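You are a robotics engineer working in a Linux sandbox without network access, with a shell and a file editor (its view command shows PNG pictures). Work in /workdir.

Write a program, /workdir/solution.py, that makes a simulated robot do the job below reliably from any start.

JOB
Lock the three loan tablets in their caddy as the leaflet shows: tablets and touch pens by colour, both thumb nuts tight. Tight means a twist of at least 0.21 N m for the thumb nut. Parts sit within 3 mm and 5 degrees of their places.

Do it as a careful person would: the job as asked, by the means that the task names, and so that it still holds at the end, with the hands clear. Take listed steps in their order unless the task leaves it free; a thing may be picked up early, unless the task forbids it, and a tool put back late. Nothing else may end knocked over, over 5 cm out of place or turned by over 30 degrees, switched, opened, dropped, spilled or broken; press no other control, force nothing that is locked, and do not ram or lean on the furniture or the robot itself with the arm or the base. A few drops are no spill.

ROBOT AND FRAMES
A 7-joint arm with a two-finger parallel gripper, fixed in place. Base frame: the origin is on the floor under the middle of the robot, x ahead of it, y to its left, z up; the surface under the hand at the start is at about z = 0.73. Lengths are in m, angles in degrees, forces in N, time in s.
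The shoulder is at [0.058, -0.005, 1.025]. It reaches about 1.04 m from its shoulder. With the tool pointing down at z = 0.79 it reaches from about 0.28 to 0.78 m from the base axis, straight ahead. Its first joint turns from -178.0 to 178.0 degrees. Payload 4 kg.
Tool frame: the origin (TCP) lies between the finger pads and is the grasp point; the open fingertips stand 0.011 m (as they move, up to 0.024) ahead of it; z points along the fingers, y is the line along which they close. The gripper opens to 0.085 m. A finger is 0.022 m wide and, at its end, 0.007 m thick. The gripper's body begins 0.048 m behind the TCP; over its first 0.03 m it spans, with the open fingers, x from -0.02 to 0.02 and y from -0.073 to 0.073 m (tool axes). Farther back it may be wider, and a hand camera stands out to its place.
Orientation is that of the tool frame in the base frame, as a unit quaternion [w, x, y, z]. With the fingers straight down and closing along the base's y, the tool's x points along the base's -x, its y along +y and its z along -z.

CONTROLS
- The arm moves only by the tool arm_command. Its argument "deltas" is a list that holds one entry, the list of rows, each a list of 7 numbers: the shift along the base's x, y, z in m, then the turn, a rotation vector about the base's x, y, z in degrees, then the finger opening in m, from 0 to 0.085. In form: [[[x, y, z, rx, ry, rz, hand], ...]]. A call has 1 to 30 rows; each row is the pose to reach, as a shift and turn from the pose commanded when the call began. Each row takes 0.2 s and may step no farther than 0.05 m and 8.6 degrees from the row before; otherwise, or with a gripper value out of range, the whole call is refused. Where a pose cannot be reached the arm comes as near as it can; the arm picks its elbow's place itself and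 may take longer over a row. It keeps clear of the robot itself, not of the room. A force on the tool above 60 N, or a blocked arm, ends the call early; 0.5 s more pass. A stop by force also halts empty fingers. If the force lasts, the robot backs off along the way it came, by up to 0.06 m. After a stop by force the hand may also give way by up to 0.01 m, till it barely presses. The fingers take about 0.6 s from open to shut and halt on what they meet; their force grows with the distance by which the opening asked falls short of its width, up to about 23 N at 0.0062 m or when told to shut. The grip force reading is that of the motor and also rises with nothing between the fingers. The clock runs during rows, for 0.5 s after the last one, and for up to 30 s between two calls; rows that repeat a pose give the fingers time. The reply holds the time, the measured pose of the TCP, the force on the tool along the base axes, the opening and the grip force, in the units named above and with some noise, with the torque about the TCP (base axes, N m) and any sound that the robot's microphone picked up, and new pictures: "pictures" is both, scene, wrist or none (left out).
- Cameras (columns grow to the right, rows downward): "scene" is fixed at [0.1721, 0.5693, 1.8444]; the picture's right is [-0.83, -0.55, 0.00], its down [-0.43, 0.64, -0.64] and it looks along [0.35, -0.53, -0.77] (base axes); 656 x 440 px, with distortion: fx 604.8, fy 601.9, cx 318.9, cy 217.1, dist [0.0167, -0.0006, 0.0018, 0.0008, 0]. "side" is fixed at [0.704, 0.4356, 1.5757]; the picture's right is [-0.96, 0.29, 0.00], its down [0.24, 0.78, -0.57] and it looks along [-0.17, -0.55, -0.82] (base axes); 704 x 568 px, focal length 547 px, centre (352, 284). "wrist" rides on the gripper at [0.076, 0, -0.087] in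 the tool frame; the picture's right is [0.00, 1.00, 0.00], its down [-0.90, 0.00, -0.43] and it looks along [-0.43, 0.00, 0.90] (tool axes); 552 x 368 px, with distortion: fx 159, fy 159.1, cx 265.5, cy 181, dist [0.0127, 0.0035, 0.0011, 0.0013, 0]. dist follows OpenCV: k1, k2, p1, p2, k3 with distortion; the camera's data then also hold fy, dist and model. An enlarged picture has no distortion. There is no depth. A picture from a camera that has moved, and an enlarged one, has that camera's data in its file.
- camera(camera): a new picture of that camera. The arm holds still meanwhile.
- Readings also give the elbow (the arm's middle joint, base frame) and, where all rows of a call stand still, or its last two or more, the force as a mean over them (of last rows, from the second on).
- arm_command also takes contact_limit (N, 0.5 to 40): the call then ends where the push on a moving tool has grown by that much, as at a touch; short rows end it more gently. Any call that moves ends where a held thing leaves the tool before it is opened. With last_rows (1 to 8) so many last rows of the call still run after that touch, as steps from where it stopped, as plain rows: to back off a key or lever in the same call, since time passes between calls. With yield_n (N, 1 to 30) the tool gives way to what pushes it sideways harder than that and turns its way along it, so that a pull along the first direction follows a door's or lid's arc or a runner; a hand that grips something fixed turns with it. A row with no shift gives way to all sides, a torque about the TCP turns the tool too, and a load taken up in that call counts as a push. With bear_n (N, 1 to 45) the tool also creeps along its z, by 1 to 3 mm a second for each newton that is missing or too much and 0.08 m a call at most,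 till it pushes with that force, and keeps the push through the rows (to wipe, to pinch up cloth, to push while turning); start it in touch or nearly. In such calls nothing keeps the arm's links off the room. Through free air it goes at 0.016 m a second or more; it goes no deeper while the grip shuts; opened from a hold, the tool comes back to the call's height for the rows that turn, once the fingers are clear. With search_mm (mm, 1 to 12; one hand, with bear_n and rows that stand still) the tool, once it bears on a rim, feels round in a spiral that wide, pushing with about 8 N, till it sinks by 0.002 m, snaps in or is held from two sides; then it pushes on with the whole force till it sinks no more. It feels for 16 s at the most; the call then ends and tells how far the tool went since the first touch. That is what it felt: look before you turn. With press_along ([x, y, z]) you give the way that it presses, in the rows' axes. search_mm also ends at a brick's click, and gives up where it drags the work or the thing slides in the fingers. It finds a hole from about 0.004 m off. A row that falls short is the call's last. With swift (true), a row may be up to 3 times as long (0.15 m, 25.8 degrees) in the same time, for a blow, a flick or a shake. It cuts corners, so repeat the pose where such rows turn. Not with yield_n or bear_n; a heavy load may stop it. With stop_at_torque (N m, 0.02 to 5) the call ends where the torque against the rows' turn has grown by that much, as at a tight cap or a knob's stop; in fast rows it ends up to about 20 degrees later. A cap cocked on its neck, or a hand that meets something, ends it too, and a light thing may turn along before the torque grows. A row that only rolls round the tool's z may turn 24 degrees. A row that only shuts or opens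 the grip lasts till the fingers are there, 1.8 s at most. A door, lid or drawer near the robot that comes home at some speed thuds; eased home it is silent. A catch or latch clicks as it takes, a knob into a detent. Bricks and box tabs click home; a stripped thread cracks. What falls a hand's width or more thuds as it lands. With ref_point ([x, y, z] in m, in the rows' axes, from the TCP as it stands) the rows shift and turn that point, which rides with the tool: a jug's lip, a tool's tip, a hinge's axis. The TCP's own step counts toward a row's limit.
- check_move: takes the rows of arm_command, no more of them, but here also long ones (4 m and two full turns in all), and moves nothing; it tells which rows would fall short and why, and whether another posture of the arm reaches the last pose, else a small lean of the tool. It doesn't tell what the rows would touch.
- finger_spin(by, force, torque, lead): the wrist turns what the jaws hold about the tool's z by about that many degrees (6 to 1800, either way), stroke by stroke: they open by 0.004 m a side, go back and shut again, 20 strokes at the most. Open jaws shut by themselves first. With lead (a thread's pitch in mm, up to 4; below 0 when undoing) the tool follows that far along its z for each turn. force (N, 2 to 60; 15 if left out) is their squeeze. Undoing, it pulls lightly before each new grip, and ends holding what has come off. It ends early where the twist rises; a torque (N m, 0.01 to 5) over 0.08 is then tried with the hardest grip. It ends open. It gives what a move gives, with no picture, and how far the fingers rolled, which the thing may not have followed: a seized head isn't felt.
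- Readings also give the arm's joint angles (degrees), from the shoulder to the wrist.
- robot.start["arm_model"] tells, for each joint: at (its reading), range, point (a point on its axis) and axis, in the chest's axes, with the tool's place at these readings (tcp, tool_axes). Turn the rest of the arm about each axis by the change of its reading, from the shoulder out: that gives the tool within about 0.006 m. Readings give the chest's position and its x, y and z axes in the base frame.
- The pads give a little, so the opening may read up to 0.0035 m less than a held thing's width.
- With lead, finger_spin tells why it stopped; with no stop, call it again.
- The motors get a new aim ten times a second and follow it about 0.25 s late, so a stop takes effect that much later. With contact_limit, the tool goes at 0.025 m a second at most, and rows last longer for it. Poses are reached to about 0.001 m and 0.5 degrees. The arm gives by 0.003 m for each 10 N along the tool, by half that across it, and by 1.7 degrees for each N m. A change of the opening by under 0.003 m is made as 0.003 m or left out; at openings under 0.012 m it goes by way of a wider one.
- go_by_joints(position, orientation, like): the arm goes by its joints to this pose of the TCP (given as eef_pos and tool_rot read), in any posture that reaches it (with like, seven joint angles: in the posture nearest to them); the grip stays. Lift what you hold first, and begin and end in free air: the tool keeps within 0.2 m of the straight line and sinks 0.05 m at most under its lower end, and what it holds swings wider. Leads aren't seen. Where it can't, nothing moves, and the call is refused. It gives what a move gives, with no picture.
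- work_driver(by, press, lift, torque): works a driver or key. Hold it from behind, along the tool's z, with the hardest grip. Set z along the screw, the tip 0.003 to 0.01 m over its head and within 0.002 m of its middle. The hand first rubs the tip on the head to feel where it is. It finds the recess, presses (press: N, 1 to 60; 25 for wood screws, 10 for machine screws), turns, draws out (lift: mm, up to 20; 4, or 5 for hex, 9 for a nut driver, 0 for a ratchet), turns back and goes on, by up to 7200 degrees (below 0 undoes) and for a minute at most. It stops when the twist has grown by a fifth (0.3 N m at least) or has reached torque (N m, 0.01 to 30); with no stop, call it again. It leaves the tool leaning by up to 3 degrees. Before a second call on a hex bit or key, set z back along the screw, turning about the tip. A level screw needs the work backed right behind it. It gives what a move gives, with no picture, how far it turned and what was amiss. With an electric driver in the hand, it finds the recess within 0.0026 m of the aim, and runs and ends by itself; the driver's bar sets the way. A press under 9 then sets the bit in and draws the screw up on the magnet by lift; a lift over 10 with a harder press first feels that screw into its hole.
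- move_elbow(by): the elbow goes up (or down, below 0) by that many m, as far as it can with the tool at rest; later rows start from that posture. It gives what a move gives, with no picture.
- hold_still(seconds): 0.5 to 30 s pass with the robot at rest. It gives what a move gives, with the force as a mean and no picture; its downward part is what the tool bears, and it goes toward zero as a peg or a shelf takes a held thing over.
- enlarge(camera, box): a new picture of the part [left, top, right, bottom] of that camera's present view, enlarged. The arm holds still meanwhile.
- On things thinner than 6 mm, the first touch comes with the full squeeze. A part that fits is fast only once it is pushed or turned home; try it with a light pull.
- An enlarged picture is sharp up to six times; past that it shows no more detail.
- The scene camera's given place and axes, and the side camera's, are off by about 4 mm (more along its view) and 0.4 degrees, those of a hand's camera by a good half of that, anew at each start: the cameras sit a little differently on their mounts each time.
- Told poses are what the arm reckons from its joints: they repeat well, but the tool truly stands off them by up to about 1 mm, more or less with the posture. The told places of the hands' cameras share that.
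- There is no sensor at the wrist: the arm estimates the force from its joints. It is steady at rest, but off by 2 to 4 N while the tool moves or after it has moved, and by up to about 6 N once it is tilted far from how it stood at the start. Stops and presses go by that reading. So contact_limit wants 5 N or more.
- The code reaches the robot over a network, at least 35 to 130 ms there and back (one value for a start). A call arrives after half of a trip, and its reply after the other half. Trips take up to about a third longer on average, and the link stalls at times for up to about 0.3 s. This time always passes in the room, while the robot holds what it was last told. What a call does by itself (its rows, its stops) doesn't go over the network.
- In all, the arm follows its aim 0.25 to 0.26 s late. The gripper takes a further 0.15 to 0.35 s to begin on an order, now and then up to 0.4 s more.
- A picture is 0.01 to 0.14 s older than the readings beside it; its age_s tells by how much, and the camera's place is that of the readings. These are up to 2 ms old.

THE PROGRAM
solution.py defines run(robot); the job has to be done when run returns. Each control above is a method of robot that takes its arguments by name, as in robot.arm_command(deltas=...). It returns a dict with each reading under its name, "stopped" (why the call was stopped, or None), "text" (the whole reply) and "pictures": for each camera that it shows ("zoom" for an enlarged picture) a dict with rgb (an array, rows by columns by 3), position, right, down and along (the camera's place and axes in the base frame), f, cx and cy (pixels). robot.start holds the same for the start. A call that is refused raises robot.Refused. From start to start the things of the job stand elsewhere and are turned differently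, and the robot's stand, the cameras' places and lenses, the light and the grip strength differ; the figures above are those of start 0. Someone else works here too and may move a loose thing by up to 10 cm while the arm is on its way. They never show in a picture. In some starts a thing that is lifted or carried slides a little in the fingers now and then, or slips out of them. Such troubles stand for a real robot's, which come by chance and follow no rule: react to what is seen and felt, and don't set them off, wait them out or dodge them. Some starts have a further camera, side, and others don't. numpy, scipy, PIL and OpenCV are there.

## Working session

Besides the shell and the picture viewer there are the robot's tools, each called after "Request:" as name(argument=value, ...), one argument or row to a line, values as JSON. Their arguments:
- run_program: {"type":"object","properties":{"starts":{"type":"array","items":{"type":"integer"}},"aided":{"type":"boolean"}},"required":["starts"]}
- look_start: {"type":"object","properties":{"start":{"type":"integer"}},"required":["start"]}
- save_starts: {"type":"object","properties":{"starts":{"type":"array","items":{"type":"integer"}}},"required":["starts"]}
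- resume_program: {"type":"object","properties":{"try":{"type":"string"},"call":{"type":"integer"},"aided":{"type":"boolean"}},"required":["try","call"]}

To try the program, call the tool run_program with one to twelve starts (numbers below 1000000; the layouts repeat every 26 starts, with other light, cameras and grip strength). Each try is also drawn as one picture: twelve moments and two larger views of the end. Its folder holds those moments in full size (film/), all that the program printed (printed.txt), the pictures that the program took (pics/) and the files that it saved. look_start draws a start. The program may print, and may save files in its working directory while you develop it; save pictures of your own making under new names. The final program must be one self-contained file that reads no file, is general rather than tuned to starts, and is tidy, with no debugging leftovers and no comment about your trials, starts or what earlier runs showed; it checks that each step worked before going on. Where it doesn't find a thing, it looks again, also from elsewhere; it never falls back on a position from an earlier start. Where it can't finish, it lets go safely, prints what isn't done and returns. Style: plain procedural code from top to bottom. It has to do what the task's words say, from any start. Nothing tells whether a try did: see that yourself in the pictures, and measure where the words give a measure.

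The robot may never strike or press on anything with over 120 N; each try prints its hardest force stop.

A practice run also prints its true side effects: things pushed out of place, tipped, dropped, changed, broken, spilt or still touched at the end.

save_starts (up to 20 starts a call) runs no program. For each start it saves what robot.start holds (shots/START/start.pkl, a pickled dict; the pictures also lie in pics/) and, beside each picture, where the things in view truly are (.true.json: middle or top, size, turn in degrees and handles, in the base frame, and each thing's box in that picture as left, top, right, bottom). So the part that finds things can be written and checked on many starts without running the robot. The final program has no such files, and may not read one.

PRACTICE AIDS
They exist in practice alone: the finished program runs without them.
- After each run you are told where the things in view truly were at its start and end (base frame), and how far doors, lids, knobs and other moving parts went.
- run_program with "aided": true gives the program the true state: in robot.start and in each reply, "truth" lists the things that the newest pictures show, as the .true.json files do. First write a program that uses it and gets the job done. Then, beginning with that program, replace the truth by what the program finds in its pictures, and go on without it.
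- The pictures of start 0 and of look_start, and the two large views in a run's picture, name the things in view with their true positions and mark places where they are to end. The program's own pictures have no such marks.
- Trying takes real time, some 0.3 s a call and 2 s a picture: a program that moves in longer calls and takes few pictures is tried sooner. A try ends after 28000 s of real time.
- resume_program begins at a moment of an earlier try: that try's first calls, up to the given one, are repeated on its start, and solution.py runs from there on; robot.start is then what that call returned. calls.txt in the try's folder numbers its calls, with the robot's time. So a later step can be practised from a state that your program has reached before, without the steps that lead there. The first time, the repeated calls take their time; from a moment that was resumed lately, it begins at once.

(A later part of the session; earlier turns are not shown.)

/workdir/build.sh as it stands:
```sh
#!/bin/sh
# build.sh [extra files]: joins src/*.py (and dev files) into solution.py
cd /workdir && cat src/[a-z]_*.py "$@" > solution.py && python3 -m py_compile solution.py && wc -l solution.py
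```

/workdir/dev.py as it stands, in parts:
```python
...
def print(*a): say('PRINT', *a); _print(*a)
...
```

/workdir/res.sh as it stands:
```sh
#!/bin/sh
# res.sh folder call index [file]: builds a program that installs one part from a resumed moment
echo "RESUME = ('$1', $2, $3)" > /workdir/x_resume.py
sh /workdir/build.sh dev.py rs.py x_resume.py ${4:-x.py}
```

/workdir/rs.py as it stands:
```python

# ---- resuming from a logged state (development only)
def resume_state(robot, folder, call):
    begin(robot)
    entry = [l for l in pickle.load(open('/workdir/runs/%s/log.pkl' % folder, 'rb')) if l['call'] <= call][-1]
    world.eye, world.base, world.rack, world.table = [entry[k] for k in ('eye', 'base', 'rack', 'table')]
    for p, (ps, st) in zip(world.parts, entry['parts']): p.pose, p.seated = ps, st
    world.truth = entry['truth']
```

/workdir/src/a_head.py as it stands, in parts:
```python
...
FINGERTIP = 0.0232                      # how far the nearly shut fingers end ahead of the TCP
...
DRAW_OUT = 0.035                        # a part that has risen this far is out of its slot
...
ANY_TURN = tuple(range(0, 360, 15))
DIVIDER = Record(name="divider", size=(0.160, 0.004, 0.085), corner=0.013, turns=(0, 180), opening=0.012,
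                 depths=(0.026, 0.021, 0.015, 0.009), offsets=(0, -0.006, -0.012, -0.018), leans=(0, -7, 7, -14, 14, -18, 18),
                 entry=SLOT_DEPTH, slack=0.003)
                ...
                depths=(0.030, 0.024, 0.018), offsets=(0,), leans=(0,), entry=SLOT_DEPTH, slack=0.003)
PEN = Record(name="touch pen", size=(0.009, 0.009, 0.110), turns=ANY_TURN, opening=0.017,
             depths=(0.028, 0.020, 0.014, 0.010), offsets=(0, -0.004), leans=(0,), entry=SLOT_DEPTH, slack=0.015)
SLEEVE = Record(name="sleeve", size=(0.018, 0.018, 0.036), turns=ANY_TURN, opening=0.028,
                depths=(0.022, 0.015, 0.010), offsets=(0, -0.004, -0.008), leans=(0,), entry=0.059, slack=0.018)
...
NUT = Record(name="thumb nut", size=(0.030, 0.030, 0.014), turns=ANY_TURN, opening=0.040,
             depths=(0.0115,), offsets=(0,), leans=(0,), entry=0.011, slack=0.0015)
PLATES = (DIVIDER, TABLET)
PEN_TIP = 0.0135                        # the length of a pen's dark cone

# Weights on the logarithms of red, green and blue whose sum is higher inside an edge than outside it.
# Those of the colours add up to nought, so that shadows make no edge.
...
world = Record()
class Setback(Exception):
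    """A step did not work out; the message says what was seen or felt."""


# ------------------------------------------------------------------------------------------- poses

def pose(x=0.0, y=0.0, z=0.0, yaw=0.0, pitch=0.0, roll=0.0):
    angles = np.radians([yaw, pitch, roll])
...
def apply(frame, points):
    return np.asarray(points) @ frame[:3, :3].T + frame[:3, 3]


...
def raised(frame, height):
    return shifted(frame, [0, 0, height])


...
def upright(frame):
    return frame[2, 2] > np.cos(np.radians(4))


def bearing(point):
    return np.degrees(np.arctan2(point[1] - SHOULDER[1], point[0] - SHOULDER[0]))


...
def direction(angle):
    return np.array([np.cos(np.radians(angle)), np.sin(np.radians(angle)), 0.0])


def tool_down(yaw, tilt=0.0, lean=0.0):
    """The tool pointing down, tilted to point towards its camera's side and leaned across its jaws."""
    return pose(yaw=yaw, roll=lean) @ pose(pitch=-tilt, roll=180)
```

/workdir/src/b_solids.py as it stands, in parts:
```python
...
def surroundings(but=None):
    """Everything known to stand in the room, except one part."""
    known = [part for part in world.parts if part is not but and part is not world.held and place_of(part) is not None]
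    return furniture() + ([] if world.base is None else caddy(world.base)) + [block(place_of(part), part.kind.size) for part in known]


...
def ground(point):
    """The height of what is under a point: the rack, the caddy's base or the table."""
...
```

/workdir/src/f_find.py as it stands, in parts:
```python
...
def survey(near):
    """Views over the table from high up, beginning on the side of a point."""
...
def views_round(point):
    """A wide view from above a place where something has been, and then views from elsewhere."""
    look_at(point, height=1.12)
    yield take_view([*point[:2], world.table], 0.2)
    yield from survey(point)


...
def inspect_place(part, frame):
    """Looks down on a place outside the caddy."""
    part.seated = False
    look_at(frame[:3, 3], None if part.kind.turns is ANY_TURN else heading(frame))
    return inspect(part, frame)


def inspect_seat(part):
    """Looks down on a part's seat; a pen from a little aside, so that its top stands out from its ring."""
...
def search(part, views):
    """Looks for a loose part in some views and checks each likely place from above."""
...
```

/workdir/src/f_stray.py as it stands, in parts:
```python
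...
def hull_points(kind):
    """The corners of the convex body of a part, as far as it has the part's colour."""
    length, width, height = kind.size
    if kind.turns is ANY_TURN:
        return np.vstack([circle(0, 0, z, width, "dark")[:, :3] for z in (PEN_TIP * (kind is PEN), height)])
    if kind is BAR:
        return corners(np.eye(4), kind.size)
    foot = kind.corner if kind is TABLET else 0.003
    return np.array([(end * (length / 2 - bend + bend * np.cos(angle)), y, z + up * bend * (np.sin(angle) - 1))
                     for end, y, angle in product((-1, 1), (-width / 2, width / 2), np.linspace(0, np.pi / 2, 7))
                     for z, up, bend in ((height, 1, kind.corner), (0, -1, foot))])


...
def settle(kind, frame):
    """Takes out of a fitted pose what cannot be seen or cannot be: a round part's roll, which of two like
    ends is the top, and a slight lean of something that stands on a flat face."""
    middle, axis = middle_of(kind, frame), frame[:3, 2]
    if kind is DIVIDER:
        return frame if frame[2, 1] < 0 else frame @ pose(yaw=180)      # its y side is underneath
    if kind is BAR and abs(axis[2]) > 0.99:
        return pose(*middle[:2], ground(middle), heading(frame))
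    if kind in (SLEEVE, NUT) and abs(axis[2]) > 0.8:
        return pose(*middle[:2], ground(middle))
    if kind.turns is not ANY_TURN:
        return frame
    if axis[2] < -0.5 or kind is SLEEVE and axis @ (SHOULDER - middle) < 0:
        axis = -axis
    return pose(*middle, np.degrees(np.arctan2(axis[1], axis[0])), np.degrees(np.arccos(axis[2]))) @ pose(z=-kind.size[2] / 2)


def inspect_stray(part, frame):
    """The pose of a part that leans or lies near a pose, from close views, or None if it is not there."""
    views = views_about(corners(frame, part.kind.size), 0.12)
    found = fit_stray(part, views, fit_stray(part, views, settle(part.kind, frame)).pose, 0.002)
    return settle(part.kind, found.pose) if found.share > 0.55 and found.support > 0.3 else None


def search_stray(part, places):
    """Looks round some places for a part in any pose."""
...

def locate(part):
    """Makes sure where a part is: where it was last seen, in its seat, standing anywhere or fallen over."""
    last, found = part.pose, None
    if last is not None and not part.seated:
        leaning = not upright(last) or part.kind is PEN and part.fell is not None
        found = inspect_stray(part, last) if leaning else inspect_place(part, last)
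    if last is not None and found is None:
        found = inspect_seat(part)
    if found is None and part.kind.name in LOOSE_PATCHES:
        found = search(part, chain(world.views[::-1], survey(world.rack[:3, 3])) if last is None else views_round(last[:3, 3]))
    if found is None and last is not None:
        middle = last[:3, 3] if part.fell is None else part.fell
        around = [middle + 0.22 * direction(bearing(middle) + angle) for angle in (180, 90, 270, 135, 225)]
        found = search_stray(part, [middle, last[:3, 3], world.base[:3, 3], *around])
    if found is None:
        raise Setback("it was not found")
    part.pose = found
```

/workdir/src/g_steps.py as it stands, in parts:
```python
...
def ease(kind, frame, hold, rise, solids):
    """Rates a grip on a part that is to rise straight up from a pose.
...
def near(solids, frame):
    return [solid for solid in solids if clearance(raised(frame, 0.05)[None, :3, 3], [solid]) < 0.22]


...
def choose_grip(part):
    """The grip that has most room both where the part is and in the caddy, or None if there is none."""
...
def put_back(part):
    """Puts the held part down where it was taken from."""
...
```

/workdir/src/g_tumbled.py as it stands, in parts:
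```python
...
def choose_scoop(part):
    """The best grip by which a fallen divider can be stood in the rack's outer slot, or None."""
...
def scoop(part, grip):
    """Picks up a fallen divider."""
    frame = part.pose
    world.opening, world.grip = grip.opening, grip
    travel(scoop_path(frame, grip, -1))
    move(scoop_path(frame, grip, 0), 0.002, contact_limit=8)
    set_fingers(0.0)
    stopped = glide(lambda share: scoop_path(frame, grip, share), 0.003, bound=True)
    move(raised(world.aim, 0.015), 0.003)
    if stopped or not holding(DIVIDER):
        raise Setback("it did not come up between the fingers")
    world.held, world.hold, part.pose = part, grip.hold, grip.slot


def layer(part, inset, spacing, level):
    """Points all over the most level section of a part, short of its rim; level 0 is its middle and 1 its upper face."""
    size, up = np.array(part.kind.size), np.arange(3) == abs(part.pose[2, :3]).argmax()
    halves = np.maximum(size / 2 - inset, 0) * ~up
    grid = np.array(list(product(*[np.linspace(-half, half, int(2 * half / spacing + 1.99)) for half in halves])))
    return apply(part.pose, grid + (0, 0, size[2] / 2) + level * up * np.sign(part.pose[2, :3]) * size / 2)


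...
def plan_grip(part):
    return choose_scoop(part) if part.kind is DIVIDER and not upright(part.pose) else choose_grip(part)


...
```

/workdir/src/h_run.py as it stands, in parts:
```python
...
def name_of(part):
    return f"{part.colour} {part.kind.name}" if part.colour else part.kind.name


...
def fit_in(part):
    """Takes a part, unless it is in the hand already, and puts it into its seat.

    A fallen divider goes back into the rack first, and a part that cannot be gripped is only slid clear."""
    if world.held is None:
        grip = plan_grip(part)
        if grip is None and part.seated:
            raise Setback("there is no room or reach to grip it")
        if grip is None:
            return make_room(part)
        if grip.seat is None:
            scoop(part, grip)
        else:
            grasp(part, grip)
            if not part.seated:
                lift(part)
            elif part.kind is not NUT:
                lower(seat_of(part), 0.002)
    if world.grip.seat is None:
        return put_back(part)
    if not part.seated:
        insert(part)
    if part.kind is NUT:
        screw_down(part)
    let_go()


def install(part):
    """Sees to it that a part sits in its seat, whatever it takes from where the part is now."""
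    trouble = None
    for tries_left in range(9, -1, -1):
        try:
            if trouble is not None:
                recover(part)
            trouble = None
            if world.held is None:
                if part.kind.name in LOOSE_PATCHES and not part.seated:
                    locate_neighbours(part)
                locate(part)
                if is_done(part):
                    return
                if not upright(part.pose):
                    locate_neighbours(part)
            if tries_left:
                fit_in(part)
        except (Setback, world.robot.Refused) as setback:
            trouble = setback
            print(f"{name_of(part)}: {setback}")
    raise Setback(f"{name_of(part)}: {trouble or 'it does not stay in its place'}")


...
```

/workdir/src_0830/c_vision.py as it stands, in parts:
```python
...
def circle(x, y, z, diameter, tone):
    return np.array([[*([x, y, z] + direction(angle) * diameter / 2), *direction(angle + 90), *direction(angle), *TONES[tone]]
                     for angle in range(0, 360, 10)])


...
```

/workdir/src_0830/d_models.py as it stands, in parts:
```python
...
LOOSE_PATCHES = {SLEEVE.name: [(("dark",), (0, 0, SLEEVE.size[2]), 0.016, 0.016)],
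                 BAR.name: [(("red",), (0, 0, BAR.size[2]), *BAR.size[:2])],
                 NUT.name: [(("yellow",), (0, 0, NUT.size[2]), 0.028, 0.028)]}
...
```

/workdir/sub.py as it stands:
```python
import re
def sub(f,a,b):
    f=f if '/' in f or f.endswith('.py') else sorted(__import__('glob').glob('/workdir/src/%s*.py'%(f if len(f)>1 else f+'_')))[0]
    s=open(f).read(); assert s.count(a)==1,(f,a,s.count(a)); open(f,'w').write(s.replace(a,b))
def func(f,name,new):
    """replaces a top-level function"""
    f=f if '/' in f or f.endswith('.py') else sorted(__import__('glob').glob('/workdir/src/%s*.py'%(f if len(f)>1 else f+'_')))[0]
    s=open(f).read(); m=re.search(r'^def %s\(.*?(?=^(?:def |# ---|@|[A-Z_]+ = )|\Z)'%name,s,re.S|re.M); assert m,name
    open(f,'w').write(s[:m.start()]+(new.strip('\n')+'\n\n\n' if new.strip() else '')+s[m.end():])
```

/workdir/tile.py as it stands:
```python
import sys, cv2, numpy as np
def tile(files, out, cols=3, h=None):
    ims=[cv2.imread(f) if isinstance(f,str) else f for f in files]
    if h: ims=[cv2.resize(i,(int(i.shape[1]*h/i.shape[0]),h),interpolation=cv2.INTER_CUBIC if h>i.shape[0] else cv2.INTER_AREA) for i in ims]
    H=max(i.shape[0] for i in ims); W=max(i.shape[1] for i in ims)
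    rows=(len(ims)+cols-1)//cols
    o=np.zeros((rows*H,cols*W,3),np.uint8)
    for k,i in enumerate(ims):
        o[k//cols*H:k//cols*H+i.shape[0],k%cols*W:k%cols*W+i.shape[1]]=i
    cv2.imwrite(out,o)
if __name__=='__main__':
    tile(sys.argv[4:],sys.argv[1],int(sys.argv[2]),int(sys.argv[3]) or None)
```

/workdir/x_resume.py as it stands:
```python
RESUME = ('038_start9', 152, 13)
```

Request:
resume_program(
  try="038_start9",
  call=152,
  aided=true,
)

```text
start 9: the program ran to its end; ended at 4720 s after 1849 calls; force stops 0; side effects: none; picture: runs/050_start9/film.png
truly, at the start (base frame, m): caddy base middle [0.649, -0.155, 0.815], turned -92.0 degrees; loan tablet middle [0.655, 0.133, 0.803], turned -90.0 degrees; loan tablet middle [0.655, 0.165, 0.803], turned -90.0 degrees; loan tablet middle [0.655, 0.198, 0.803], turned -90.0 degrees; divider middle [0.655, 0.23, 0.776], turned -90.0 degrees; divider middle [0.655, 0.257, 0.776], turned -90.0 degrees; divider middle [0.655, 0.284, 0.776], turned -90.0 degrees; divider middle [0.655, 0.311, 0.776], turned -90.0 degrees; touch pen middle [0.68, 0.37, 0.789], turned -90.0 degrees; touch pen middle [0.72, 0.37, 0.789], turned -90.0 degrees; touch pen middle [0.76, 0.37, 0.789], turned -90.0 degrees; lock bar middle [0.632, 0.019, 0.736], turned 0.0 degrees; spacer sleeve middle [0.609, 0.338, 0.748], turned 140.0 degrees; spacer sleeve middle [0.457, 0.168, 0.748], turned -69.0 degrees; thumb nut middle [0.465, -0.013, 0.737], turned 20.0 degrees; thumb nut middle [0.516, 0.071, 0.737], turned -84.0 degrees
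truly, at the end (base frame, m): caddy base middle [0.65, -0.155, 0.815], turned -92.0 degrees; loan tablet middle [0.655, 0.133, 0.803], turned -90.0 degrees; loan tablet middle [0.655, 0.165, 0.803], turned -90.0 degrees; loan tablet middle [0.655, 0.198, 0.803], turned -90.0 degrees; divider middle [0.655, 0.23, 0.776], turned -90.0 degrees; divider middle [0.612, 0.278, 0.76], turned -178.0 degrees; divider middle [0.665, -0.096, 0.778], turned -92.0 degrees; divider middle [0.661, -0.216, 0.778], turned -92.0 degrees; touch pen middle [0.68, 0.37, 0.789], turned -90.0 degrees; touch pen middle [0.72, 0.37, 0.789], turned -90.0 degrees; touch pen middle [0.761, 0.374, 0.789], turned -97.0 degrees; lock bar middle [0.632, 0.019, 0.736], turned 0.0 degrees; spacer sleeve middle [0.609, 0.338, 0.748], turned 143.0 degrees; spacer sleeve middle [0.457, 0.168, 0.748], turned -69.0 degrees; thumb nut middle [0.66, -0.244, 0.847], turned -81.0 degrees; thumb nut middle [0.516, 0.071, 0.737], turned -84.0 degrees
thumb nut: it is no longer on its post
thumb nut: it was not found
thumb nut: it was not found
thumb nut: it was not found
thumb nut: it was not found
thumb nut: it was not found
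thumb nut: it was not found
thumb nut: it was not found
thumb nut: it was not found
thumb nut: it was not found
Traceback (most recent call last):
  File "solution.py", line 1917, in run
    try: _run(Spy(robot))
         ~~~~^^^^^^^^^^^^
  File "solution.py", line 1936, in _run
    install(part)
    ~~~~~~~^^^^^^
  File "solution.py", line 1842, in outer
    r = inner(*a, **k)
  File "solution.py", line 1726, in install
    raise Setback(f"{name_of(part)}: {trouble or 'it does not stay in its place'}")
<run_path>.Setback: thumb nut: it was not found
```

```bash
cd /workdir; grep -v " 0\.[0-4][0-9] TRUE\|back to" runs/050_start9/dev.txt | cut -c1-200 | head -70
```

```text
   0.0 INSTALL thumb nut None [  0. -88.] call 1
 344.0    v0 spot sleeve [(0.58, [607, 334]), (0.31, [463, 385]), (0.31, [583, -367]), (0.26, [665, 335])]
 351.4    v1 sleeve [1.1 2.4 0.  0. ] 0.98 TRUE [0.2 0.7 0.1] tilt 0
 356.9    v2 spot thumb nut [(0.75, [465, 34]), (0.0, [561, 67])]
 356.9   grip (0, 0.0115, 0, 0) 0 15 ease 4.0
 369.4   taken gap 0.0291 hold [-0.2  0.  -0.1] F 23.9 call 13
 372.7       SLID #14 thumb nut ['install', 'fit_in', 'lift'] z 790 TRUE [-0.3 -0.2  0.2] tilt 179 [0.2, -1.1, -2.6] 0.0291
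 382.7    v4 base [ 0.2 -0.2  0.1  0. ] 0.99
 382.7    held TRUE [0.5 0.6 0.6] tilt 179 q [-14.3, 53.5, 24.6, 42.9, -19.8, 86.6, 44.2]
 387.5    lowered, left 0.1 [-0.1 -0.4] F [-0.7, 0.7, -2.3] call 20
 394.0    wiggled, left -0.6 True [1.0, 2.1, -2.8]
 395.2    lowered, left -0.2 [-0.4 -0.4] F [1.2, 1.9, -2.6] call 22
 395.2   stroke [95, -65]
 399.8    turned to -65 h 6.5 - 0.28 [-0.1, 1.6, -2.1] 0.0291 nut [(-84.0, 0.902)] base [([0.649, -0.155], -92.0)] q [-9, 56, 41, 46, -33, 86, -30]
 412.2 PRINT thumb nut: it is no longer on its post
 430.8    v5 base [-0.2 -0.  -0.3  0.1] 0.99
 437.5    v7 spot thumb nut [(0.0, [792, 239]), (0.0, [820, 223])]
 440.6    v8 spot thumb nut [(0.53, [715, 442]), (0.31, [696, -295]), (0.22, [820, 208])]
 445.3    v9 spot thumb nut []
 453.9    v10 spot thumb nut []
 458.4    v11 spot thumb nut []
 466.4    v12 spot thumb nut []
 481.4    v13 spot thumb nut []
 493.4    v14 spot thumb nut [(0.0, [773, 36])]
 501.9    v15 spot thumb nut []
 511.9    v16 spot thumb nut []
 516.5    v17 spot thumb nut [(0.0, [504, 293])]
 525.3    v18 spot thumb nut [(0.31, [703, 105]), (0.19, [771, 104]), (0.13, [744, 101]), (0.0, [611, 76])]
 538.0    v19 spot thumb nut []
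 554.2    v20 spot thumb nut []
 573.4    v21 spot thumb nut []
 592.8    v22 spot stray [([5, -409, 118], 0.35), ([5, -409, 115], 0.34), ([4, -409, 115], 0.33)] cpu 11.5
 644.7    v34 spot stray [([-122, -354, 16], 0.12), ([-122, -354, 16], 0.12), ([-117, -356, 17], 0.12)] cpu 4.2
 666.0    v38 spot stray [([4, -408, 115], 0.34), ([4, -408, 116], 0.34), ([-124, -357, 17], 0.19)] cpu 4.7
 709.2    v50 spot stray [([-123, -357, 17], 0.16), ([-118, -357, 16], 0.15), ([-117, -356, 17], 0.14)] cpu 2.9
 731.4    v54 spot stray [([4, -410, 115], 0.39), ([5, -408, 116], 0.33), ([49, -489, 28], 0.25)] cpu 4.9
 776.4    v66 spot stray [([4, -408, 116], 0.3), ([5, -408, 114], 0.28), ([5, -408, 114], 0.28)] cpu 5.4
 822.5    v78 spot stray [([-118, -358, 19], 0.19), ([-118, -358, 19], 0.18), ([8, -410, 107], 0.17)] cpu 5.3
 866.9    v90 spot stray [([5, -408, 114], 0.26), ([5, -408, 114], 0.26), ([-123, -354, 20], 0.18)] cpu 6.2
 899.9 PRINT thumb nut: it was not found
 912.2    v102 spot thumb nut [(0.0, [548, 72])]
 918.1    v103 base [ 0.   0.4 -0.2  0. ] 0.99
 924.4    v105 spot thumb nut [(0.0, [819, 236]), (0.0, [781, 240])]
 927.5    v106 spot thumb nut [(0.39, [821, 208]), (0.27, [696, -295])]
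 932.0    v107 spot thumb nut []
 940.4    v108 spot thumb nut []
 944.9    v109 spot thumb nut []
 952.9    v110 spot thumb nut []
 967.9    v111 spot thumb nut []
 979.9    v112 spot thumb nut [(0.0, [775, 36])]
 988.3    v113 spot thumb nut []
 998.2    v114 spot thumb nut []
1002.7    v115 spot thumb nut [(0.0, [524, 290])]
1011.5    v116 spot thumb nut [(0.51, [767, 106]), (0.3, [731, 103]), (0.32, [668, 106]), (0.0, [610, 75])]
1024.2    v117 spot thumb nut []
1040.5    v118 spot thumb nut []
1059.7    v119 spot thumb nut []
1079.0    v120 spot stray [([5, -409, 115], 0.36), ([4, -409, 115], 0.36), ([5, -409, 115], 0.34)] cpu 9.3
1128.4    v132 spot stray [([-122, -354, 17], 0.17), ([-122, -354, 17], 0.14), ([-122, -354, 17], 0.13)] cpu 6.3
1151.7    v136 spot stray [([5, -408, 115], 0.35), ([4, -408, 116], 0.33), ([-117, -355, 18], 0.23)] cpu 5.2
1196.1    v148 spot stray [([-122, -357, 16], 0.17), ([-116, -356, 18], 0.15), ([-116, -356, 18], 0.15)] cpu 3.2
1218.6    v152 spot stray [([5, -408, 116], 0.34), ([5, -409, 116], 0.34), ([49, -496, 25], 0.2)] cpu 8.6
1267.3    v164 spot stray [([6, -407, 112], 0.32), ([6, -407, 114], 0.32), ([6, -407, 112], 0.31)] cpu 7.5
1315.5    v176 spot stray [([8, -410, 108], 0.18), ([8, -410, 108], 0.17), ([-121, -359, 19], 0.17)] cpu 5.6
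1337.1    v180 spot stray [([5, -408, 114], 0.27), ([5, -408, 114], 0.26), ([-124, -356, 20], 0.18)] cpu 4.8
1368.0 PRINT thumb nut: it was not found
1380.9    v192 spot thumb nut [(0.0, [572, 74])]
1386.7    v193 base [ 0.  -0.4 -0.1  0. ] 1.00
1393.1    v195 spot thumb nut [(0.0, [809, 225]), (0.0, [777, 227]), (0.0, [825, 237])]
1396.2    v196 spot thumb nut [(0.36, [695, -295]), (0.24, [825, 208])]
```

```bash
cd /workdir && cat lv.py | head -30; cat > x2.py <<'EOF'
def _run(robot):
    folder, call, index = RESUME
    resume_state(robot, folder, call)
    part = world.parts[index]
    locate(part)
    try:
        fit_in(part)
    except Setback as e:
        print(e)
    print('installed', robot.n)
EOF
python3 lv.py 50:9/2,3,4 3 400 nofit; sh res.sh 038_start9 152 14 x2.py
```

```text
"""lv.py RUN view[,view..] [cols] [height] [nofit]: shows logged views with their best fit"""
from off import *
def logged(d):
    if not d.startswith('runs'): d=glob.glob('runs/%03d_start%s'%(int(d.split(':')[0]),d.split(':')[1] if ':' in d else '*'))[0]
    return pickle.load(open(d+'/log.pkl','rb'))
def restore(l):
    reset(); world.eye,world.gap,world.base,world.rack,world.table,world.hold=[l[k] for k in ('eye','gap','base','rack','table','hold')]
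    for p,(ps,st) in zip(world.parts,l['parts']): p.pose,p.seated=ps,st
    world.held=None if l['held'] is None else world.parts[l['held']]
    return Record(light=cv2.GaussianBlur((l['rgb'].astype(np.float32)/255)**2.2,(0,0),.8),rgb=l['rgb'],lens=l['lens'],tool=l['tool'])
def show(l,n,fits=True):
    v=restore(l); im=cv2.resize(v.rgb[:,:,::-1],None,fx=2,fy=2,interpolation=cv2.INTER_CUBIC)
    if fits and l['fits']:
        s,o,f,e=l['fits'][0]; draw(v,o,f,col=(255,128,0),im=im)
        if e is not None:
            for q,m in zip(*e): cv2.circle(im,(int((2*q[0]+.5)*8),int((2*q[1]+.5)*8)),8,(0,255,0) if abs(m)<.0005 else (0,0,255),-1,cv2.LINE_AA,3)
    cv2.putText(im,'%s %s %s'%(n,l['tag'],'%.2f'%l['fits'][0][0] if l['fits'] else ''),(5,30),0,1,(0,255,255),2)
    return im
if __name__=='__main__':
    ims=[]
    for spec in sys.argv[1].split('+'):
        r,ns=spec.split('/'); L=logged(r)
        for n in ns.split(','):
            for k in (range(int(n.split('-')[0]),int(n.split('-')[1])+1) if '-' in n else [int(n)]): ims.append(show(L[k],k,len(sys.argv)<5))
    tile(ims,'pics/t.png',int(sys.argv[2]) if len(sys.argv)>2 else 3,int(sys.argv[3]) if len(sys.argv)>3 else 400)
1938 solution.py
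```

View /workdir/pics/t.png

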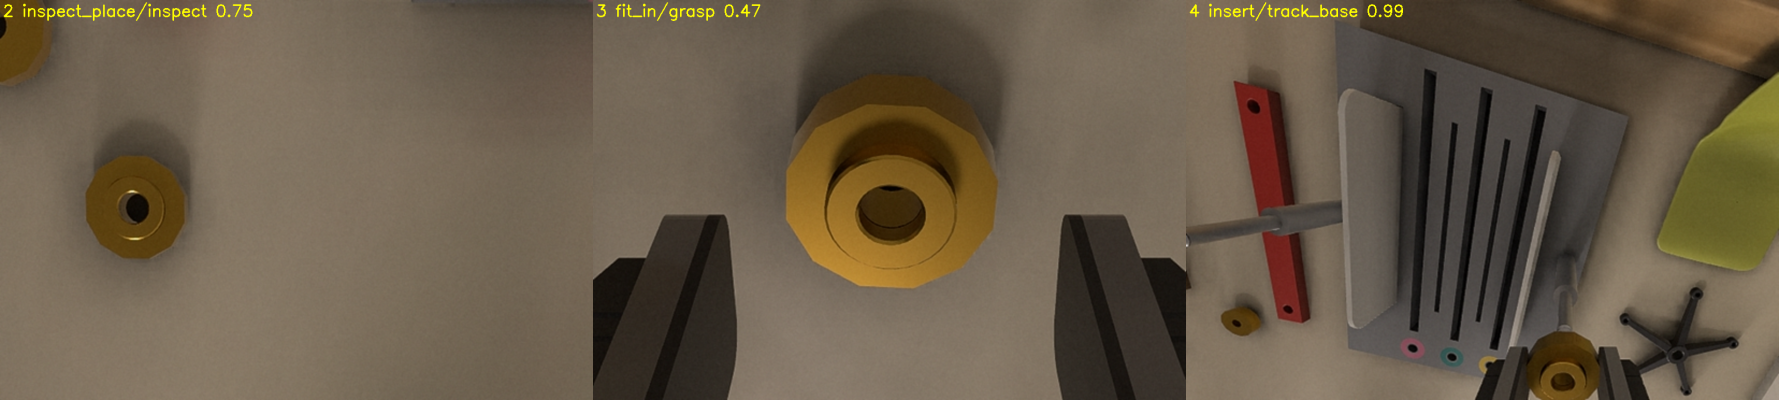

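Request:
resume_program(
  try="038_start9",
  call=152,
  aided=true,
)

```text
start 9: the program ran to its end; ended at 360 s after 11 calls; force stops 0; side effects: none; picture: runs/051_start9/film.png
truly, at the start (base frame, m): caddy base middle [0.649, -0.155, 0.815], turned -92.0 degrees; loan tablet middle [0.655, 0.133, 0.803], turned -90.0 degrees; loan tablet middle [0.655, 0.165, 0.803], turned -90.0 degrees; loan tablet middle [0.655, 0.198, 0.803], turned -90.0 degrees; divider middle [0.655, 0.23, 0.776], turned -90.0 degrees; divider middle [0.655, 0.257, 0.776], turned -90.0 degrees; divider middle [0.655, 0.284, 0.776], turned -90.0 degrees; divider middle [0.655, 0.311, 0.776], turned -90.0 degrees; touch pen middle [0.68, 0.37, 0.789], turned -90.0 degrees; touch pen middle [0.72, 0.37, 0.789], turned -90.0 degrees; touch pen middle [0.76, 0.37, 0.789], turned -90.0 degrees; lock bar middle [0.632, 0.019, 0.736], turned 0.0 degrees; spacer sleeve middle [0.609, 0.338, 0.748], turned 140.0 degrees; spacer sleeve middle [0.457, 0.168, 0.748], turned -69.0 degrees; thumb nut middle [0.465, -0.013, 0.737], turned 20.0 degrees; thumb nut middle [0.516, 0.071, 0.737], turned -84.0 degrees
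truly, at the end (base frame, m): caddy base middle [0.649, -0.155, 0.815], turned -92.0 degrees; loan tablet middle [0.655, 0.133, 0.803], turned -90.0 degrees; loan tablet middle [0.655, 0.165, 0.803], turned -90.0 degrees; loan tablet middle [0.655, 0.198, 0.803], turned -90.0 degrees; divider middle [0.655, 0.23, 0.776], turned -90.0 degrees; divider middle [0.612, 0.278, 0.76], turned -178.0 degrees; divider middle [0.665, -0.096, 0.778], turned -92.0 degrees; divider middle [0.661, -0.216, 0.778], turned -92.0 degrees; touch pen middle [0.68, 0.37, 0.789], turned -90.0 degrees; touch pen middle [0.72, 0.37, 0.789], turned -90.0 degrees; touch pen middle [0.761, 0.374, 0.789], turned -97.0 degrees; lock bar middle [0.632, 0.019, 0.736], turned 0.0 degrees; spacer sleeve middle [0.609, 0.338, 0.748], turned 143.0 degrees; spacer sleeve middle [0.457, 0.168, 0.748], turned -69.0 degrees; thumb nut middle [0.466, 0.035, 0.737], turned -18.0 degrees; thumb nut middle [0.507, 0.146, 0.737], turned 65.0 degrees
the arm was stopped on its way (stopped in row 10: the held thing left the tool; the commanded pose is now the measured one)
installed 11
```

```bash
cd /workdir; grep -v " 0\.[0-4][0-9] TRUE" runs/051_start9/dev.txt | cut -c1-200 | head -30
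```

```text
 342.7    v0 thumb nut [-0.2  0.2  0.   0. ] 1.00 TRUE [0.4 0.1 0.1] tilt 0
 342.7   grip (0, 0.0115, 0, 0) 0 30 ease 4.0
 348.3    v1 thumb nut [0.2 0.1 0.  0. ] 1.00 TRUE [ 0.2 -0.   0.1] tilt 0
 354.4   taken gap 0.0296 hold [0.3 0.  0.2] F 23.4 call 9
 360.1       SLID #11 thumb nut ['lift', 'move', 'move'] z 907 TRUE [ -48.7  -37.4 -150.7] tilt 180 [0.9, 1.2, -1.5] 0.0
 360.1    #11 arm_command ['stopped in row 10: the held thing left the tool; the commanded pose is now the measured one']
 360.1    MOVE FAILED the arm was stopped on its way (stopped in row 10: the held thing left the tool; the commanded pose is now the measured one) off [  0.1   0.1 -40.4] [ 0.2  0.1 -0.3] q [28.3, 30.
 360.1 PRINT the arm was stopped on its way (stopped in row 10: the held thing left the tool; the commanded pose is now the measured one)
 360.1 PRINT installed 11
 360.1 END
```

```bash
cd /workdir; grep -l "left the tool" runs/*/dev.txt | wc -l; for f in runs/*/dev.txt; do grep -H -B3 "held thing left the tool; the commanded pose is now the measured one'\]" $f | grep "SLID\|taken" | tail -1 | cut -c1-210; done
```

```text
13
runs/022_start3/dev.txt- 195.0   taken gap 0.0032 hold [-0.1  0.   0.6] q [44.8, 42.3, 32.4, 53.7, -18.6, 81.2, -19.5] call 82
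runs/029_start18/dev.txt- 162.2       SLID #58 divider ['install', 'lift', 'move'] z 971 TRUE [  -0.3   -3.1 -153.9] tilt 0 [2.4, -0.2, -0.1] 0.0
runs/029_start20/dev.txt- 998.6       SLID #409 lock bar ['install', 'lift', 'move'] z 776 TRUE [  0.6  -0.  -20.5] tilt 0 [0.7, 0.2, -1.2] 0.0
runs/033_start30/dev.txt- 265.1       SLID #103 divider ['install', 'lift', 'move'] z 914 TRUE [  0.6  18.1 -77.2] tilt 19 [2.8, -0.8, 1.7] 0.0
runs/033_start42/dev.txt- 818.8       SLID #334 sleeve ['insert', 'travel', 'move'] z 959 TRUE [  44.4   31.5 -191.9] tilt 5 [0.5, -0.6, 0.6] 0.0
runs/033_start45/dev.txt- 988.7       SLID #400 lock bar ['install', 'lift', 'move'] z 791 TRUE [  0.7  -0.5 -35.4] tilt 0 [1.7, 0.0, 1.7] 0.0
runs/035_start3/dev.txt- 380.6       SLID #162 tablet ['install', 'lift', 'move'] z 902 TRUE [  3.5  -1.8 -34.4] tilt 0 [-0.2, 0.0, -2.2] 0.0
runs/038_start0/dev.txt- 280.8       SLID #114 divider ['install', 'lift', 'move'] z 896 TRUE [ -1.8  59.4 -77.5] tilt 86 [-0.3, -0.2, -2.1] 0.0
runs/039_start73/dev.txt- 519.2   taken gap 0.009 hold [ 0.2  0.  -0.9] F 37.5 call 209
runs/039_start77/dev.txt- 293.6   taken gap 0.008 hold [ 0.   0.  -0.1] F 40.8 call 114
runs/051_start9/dev.txt- 360.1       SLID #11 thumb nut ['lift', 'move', 'move'] z 907 TRUE [ -48.7  -37.4 -150.7] tilt 180 [0.9, 1.2, -1.5] 0.0
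```

```bash
cd /workdir && cp -r src src_0900
python3 - <<'EOF'
from sub import *
sub('a', '''PEN = Record(name="touch pen", size=(0.009, 0.009, 0.110), turns=ANY_TURN, opening=0.017,''',
 '''PEN = Record(name="touch pen", size=(0.009, 0.009, 0.110), turns=ANY_TURN, opening=0.017,''')
sub('a', '''PEN_TIP = 0.0135                        # the length of a pen's dark cone
''', '''PEN_TIP = 0.0135                        # the length of a pen's dark cone
NUT_HUB, NUT_WHEEL = 0.004, 0.009       # the height of the hub under a nut's wheel, and that of the wheel's middle
''')
sub('a', '''    """A step did not work out; the message says what was seen or felt."""
''', '''    """A step did not work out; the message says what was seen or felt."""


class Lost(Setback):
    """A part was not found anywhere."""
''')
sub('f_stray', '''        return np.vstack([circle(0, 0, z, width, "dark")[:, :3] for z in (PEN_TIP * (kind is PEN), height)])
''', '''        feet = [(0, 0.018), (NUT_HUB, width)] if kind is NUT else [(PEN_TIP * (kind is PEN), width)]
        return np.vstack([circle(0, 0, z, diameter, "dark")[:, :3] for z, diameter in [*feet, (height, width)]])
''')
sub('f_stray', '''    if kind in (SLEEVE, NUT) and abs(axis[2]) > 0.8:
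        return pose(*middle[:2], ground(middle))
''', '''    if kind in (SLEEVE, NUT) and abs(axis[2]) > 0.8:
        hub_up = kind is NUT and apply(frame, (0, 0, NUT_WHEEL))[2] < ground(middle) + kind.size[2] / 2
        return pose(*middle[:2], ground(middle) + hub_up * kind.size[2], roll=hub_up * 180)
''')
func('f_stray', 'locate', '''def locate(part):
    """Makes sure where a part is: where it was last seen, in its seat, standing anywhere or fallen over."""
    last, found = part.pose, None
    if last is not None and not part.seated:
        leaning = not upright(last) or part.kind is PEN and part.fell is not None
        found = inspect_stray(part, last) if leaning else inspect_place(part, last)
    if last is not None and found is None:
        found = inspect_seat(part)
    if found is None and part.kind.name in LOOSE_PATCHES:
        found = search(part, chain(world.views[::-1], survey(world.rack[:3, 3])) if last is None else views_round(last[:3, 3]))
    if found is not None and part.kind is NUT and part.fell is not None and upright(found) and not part.seated:
        found = inspect_stray(part, found)      # only views from aside tell which way up it has landed
    if found is None and last is not None:
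        middle = last[:3, 3] if part.fell is None else part.fell
        around = [middle + 0.22 * direction(bearing(middle) + angle) for angle in (180, 90, 270, 135, 225)]
        found = search_stray(part, [middle, last[:3, 3], world.base[:3, 3], *around])
    if found is None:
        raise Lost("it was not found")
    part.pose = found
''')
sub('g_tumbled', '''def layer(part, inset, spacing, level):''', '''def choose_tipping(part):
    """The best grip by which a nut is tipped a quarter turn: from hub up onto its rim, or from its rim upright."""
    wheel, axis = apply(part.pose, (0, 0, NUT_WHEEL)), part.pose[:3, 2]
    solids, hub_up = near(surroundings(part), part.pose), axis[2] < -0.7
    best = None
    for yaw, tilt, way in product(ANY_TURN if hub_up else [np.degrees(np.arctan2(axis[1], axis[0]))], (50, 60), (1, -1)):
        level = pose(*wheel, yaw)
        tipped = pose(*wheel[:2], ground(wheel) + (NUT.size[0] / 2 if hub_up else NUT_WHEEL), yaw) @ pose(pitch=-90) @ inv(level) @ part.pose
        tilt = tilt if hub_up else 90 - tilt
        corner = (-way if hub_up else way) * 0.0085      # the fingers take the wheel with the corner that is lowest when it lies flat
        hold = inv(part.pose) @ level @ tool_down(90 + 90 * way, way * tilt) @ pose(corner, 0, 0.0028 - FINGERTIP)
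        rating = min(ease(NUT, frame, hold, DRAW_OUT, solids) for frame in (part.pose, raised(tipped, 0.0005)))
        if rating > (0.1 if best is None else best.ease):
            best = Record(ease=rating, choice=(tilt, 0.02, 0, 0), start=0, seat=None, slot=tipped, taking=hold, hold=hold)
    return best


def layer(part, inset, spacing, level):''')
sub('g_tumbled', '''    return choose_scoop(part) if part.kind is DIVIDER and not upright(part.pose) else choose_grip(part)
''', '''    if part.kind in (DIVIDER, NUT) and not upright(part.pose):
        return choose_scoop(part) if part.kind is DIVIDER else choose_tipping(part)
    return choose_grip(part)
''')
sub('g_tumbled', '''    world.held, world.hold, part.pose = part, grip.hold, grip.slot
''', '''    world.held, world.hold = part, grip.hold
''')
sub('h', '''        if grip.seat is None:
            scoop(part, grip)
        else:''', '''        if part.kind is DIVIDER and grip.seat is None:
            scoop(part, grip)
        else:''')
sub('h', '''    if world.grip.seat is None:
        return put_back(part)
''', '''    if world.grip.seat is None:
        part.pose = world.grip.slot
        return put_back(part)
''')
sub('h', '''    A fallen divider goes back into the rack first, and a part that cannot be gripped is only slid clear."""''',
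 '''    A fallen divider or nut is only set up again, and a part that cannot be gripped is only slid clear."""''')
sub('h', '''    trouble = None
    for tries_left in range(9, -1, -1):''', '''    trouble, searches = None, 0
    for tries_left in range(9, -1, -1):''')
sub('h', '''            trouble = setback
            print(f"{name_of(part)}: {setback}")
''', '''            trouble, searches = setback, searches + isinstance(setback, Lost)
            print(f"{name_of(part)}: {setback}")
            if searches == 2:
                break
''')
EOF
cat off.py; cat tgeo.py | head -50
```

```text
import pickle,glob,sys,time
exec(''.join(open(f).read() for f in sorted(glob.glob('/workdir/src/[a-z]_*.py'))))
from tile import tile
np.set_printoptions(precision=2,suppress=True,linewidth=200)
def dif(a,b):
    d=inv(b)@a; return np.r_[d[:3,3]*1000,np.degrees(np.arctan2(d[1,0],d[0,0]))]
def truth_frames(T):
    g=lambda n:[t for t in T if t['name']==n]
    b=g('caddy base')[0]; tb=pose(*b['centre'][:2],.756,b['yaw']+90)@pose(.014)
    tabs=g('loan tablet'); tr=pose(*np.mean([t['centre'] for t in tabs],0)[:2],.73,(tabs[0]['yaw']+180)%180-90)
    return g,tb,tr
def reset():
    world.eye=CAMERA_MOUNT.copy(); world.table=TABLE; world.rack=world.base=world.held=world.hold=None; world.parts=list_parts(); world.gap=world.opening=WIDE
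def load(d):
    L=pickle.load(open(d+'/log.pkl','rb')); T=L[0]['truth']; reset()
    w=L[0]['pics']['wrist']; world.camera_bias=(told_camera(w)@inv(CAMERA_MOUNT))[:3,3]-L[0]['r']['eef_pos']
    V={}
    for l in L[1:]:
        v=as_view(l['pic']); v.rgb=l['pic']['rgb']; V.setdefault(l['tag'],[]).append(v)
    return (V,*truth_frames(T))
def draw(v,outline,frame,solids=(),k=2,col=(0,255,0),im=None):
    if im is None: im=cv2.resize(v.rgb[:,:,::-1],None,fx=k,fy=k,interpolation=cv2.INTER_CUBIC)
    P=apply(frame,outline[:,:3]); s=in_sight(v,P,solids)
    for q,o in zip(project(v,P),s):
        if abs(q).max()<3000: cv2.circle(im,(int((k*q[0]+(k-1)/2)*8),int((k*q[1]+(k-1)/2)*8)),7,col if o else (0,0,255),-1,cv2.LINE_AA,3)
    return im
from tplan import *
def flat(x,y,yaw=0,z=RACK_TOP+.002): return settle(DIVIDER,world.rack@pose(x,y,z,yaw)@pose(roll=-90)@pose(z=-.0425))
class Stop(Exception): pass
def plan(part):
    t=time.time(); g=plan_grip(part)
    if g: return 'grip %s ease %.1f %.1fs'%(np.round(g.choice,3).tolist(),g.ease,time.time()-t)
    out=[]
    def press(part,slide,solids):
        r=_press(part,slide,solids)
        if r is not None:
            out.append('slide to %s turn %.0f press %s hd %.0f tilt %.0f'%(np.round(apply(inv(world.rack)@slide(1),middle_of(part.kind,part.pose))[:2]*1000),heading(slide(1)),np.round(apply(inv(world.rack)@r,(0,0,FINGERTIP))[:2]*1000),heading(inv(world.rack)@r),57.3*r[2,0])); raise Stop
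    G=make_room.__globals__; _press=G['choose_press']; G['choose_press']=press
    try: make_room(part)
    except Stop: pass
    except Setback as e: out.append('FAIL')
    G['choose_press']=_press
    return out[0]+' %.1fs'%(time.time()-t)
def case(i):
    out=''
    for k,(x,y) in ((1,(0,.139)),(2,(0,.114)),(3,(0,.089))):
        layout(i)
        for p in world.parts[:k]: p.seated=True
        p=world.parts[k]
        for q,r in zip(parts_of(DIVIDER),RACK_DIVIDERS): q.pose=world.rack@pose(0,r,RACK_FLOOR)
        p.pose=flat(x,y); out+='\n%2d D%d %s'%(i,k,plan(p))
    return out
if __name__=='__main__':
    layout(24)
    for p in world.parts[:12]: p.seated=True
    print('bar',plan(world.parts[12]))
    with Pool(2) as P:
        for o in P.imap(case,[int(a) for a in sys.argv[1:]] or range(26)): print(o,end='',flush=True)
```

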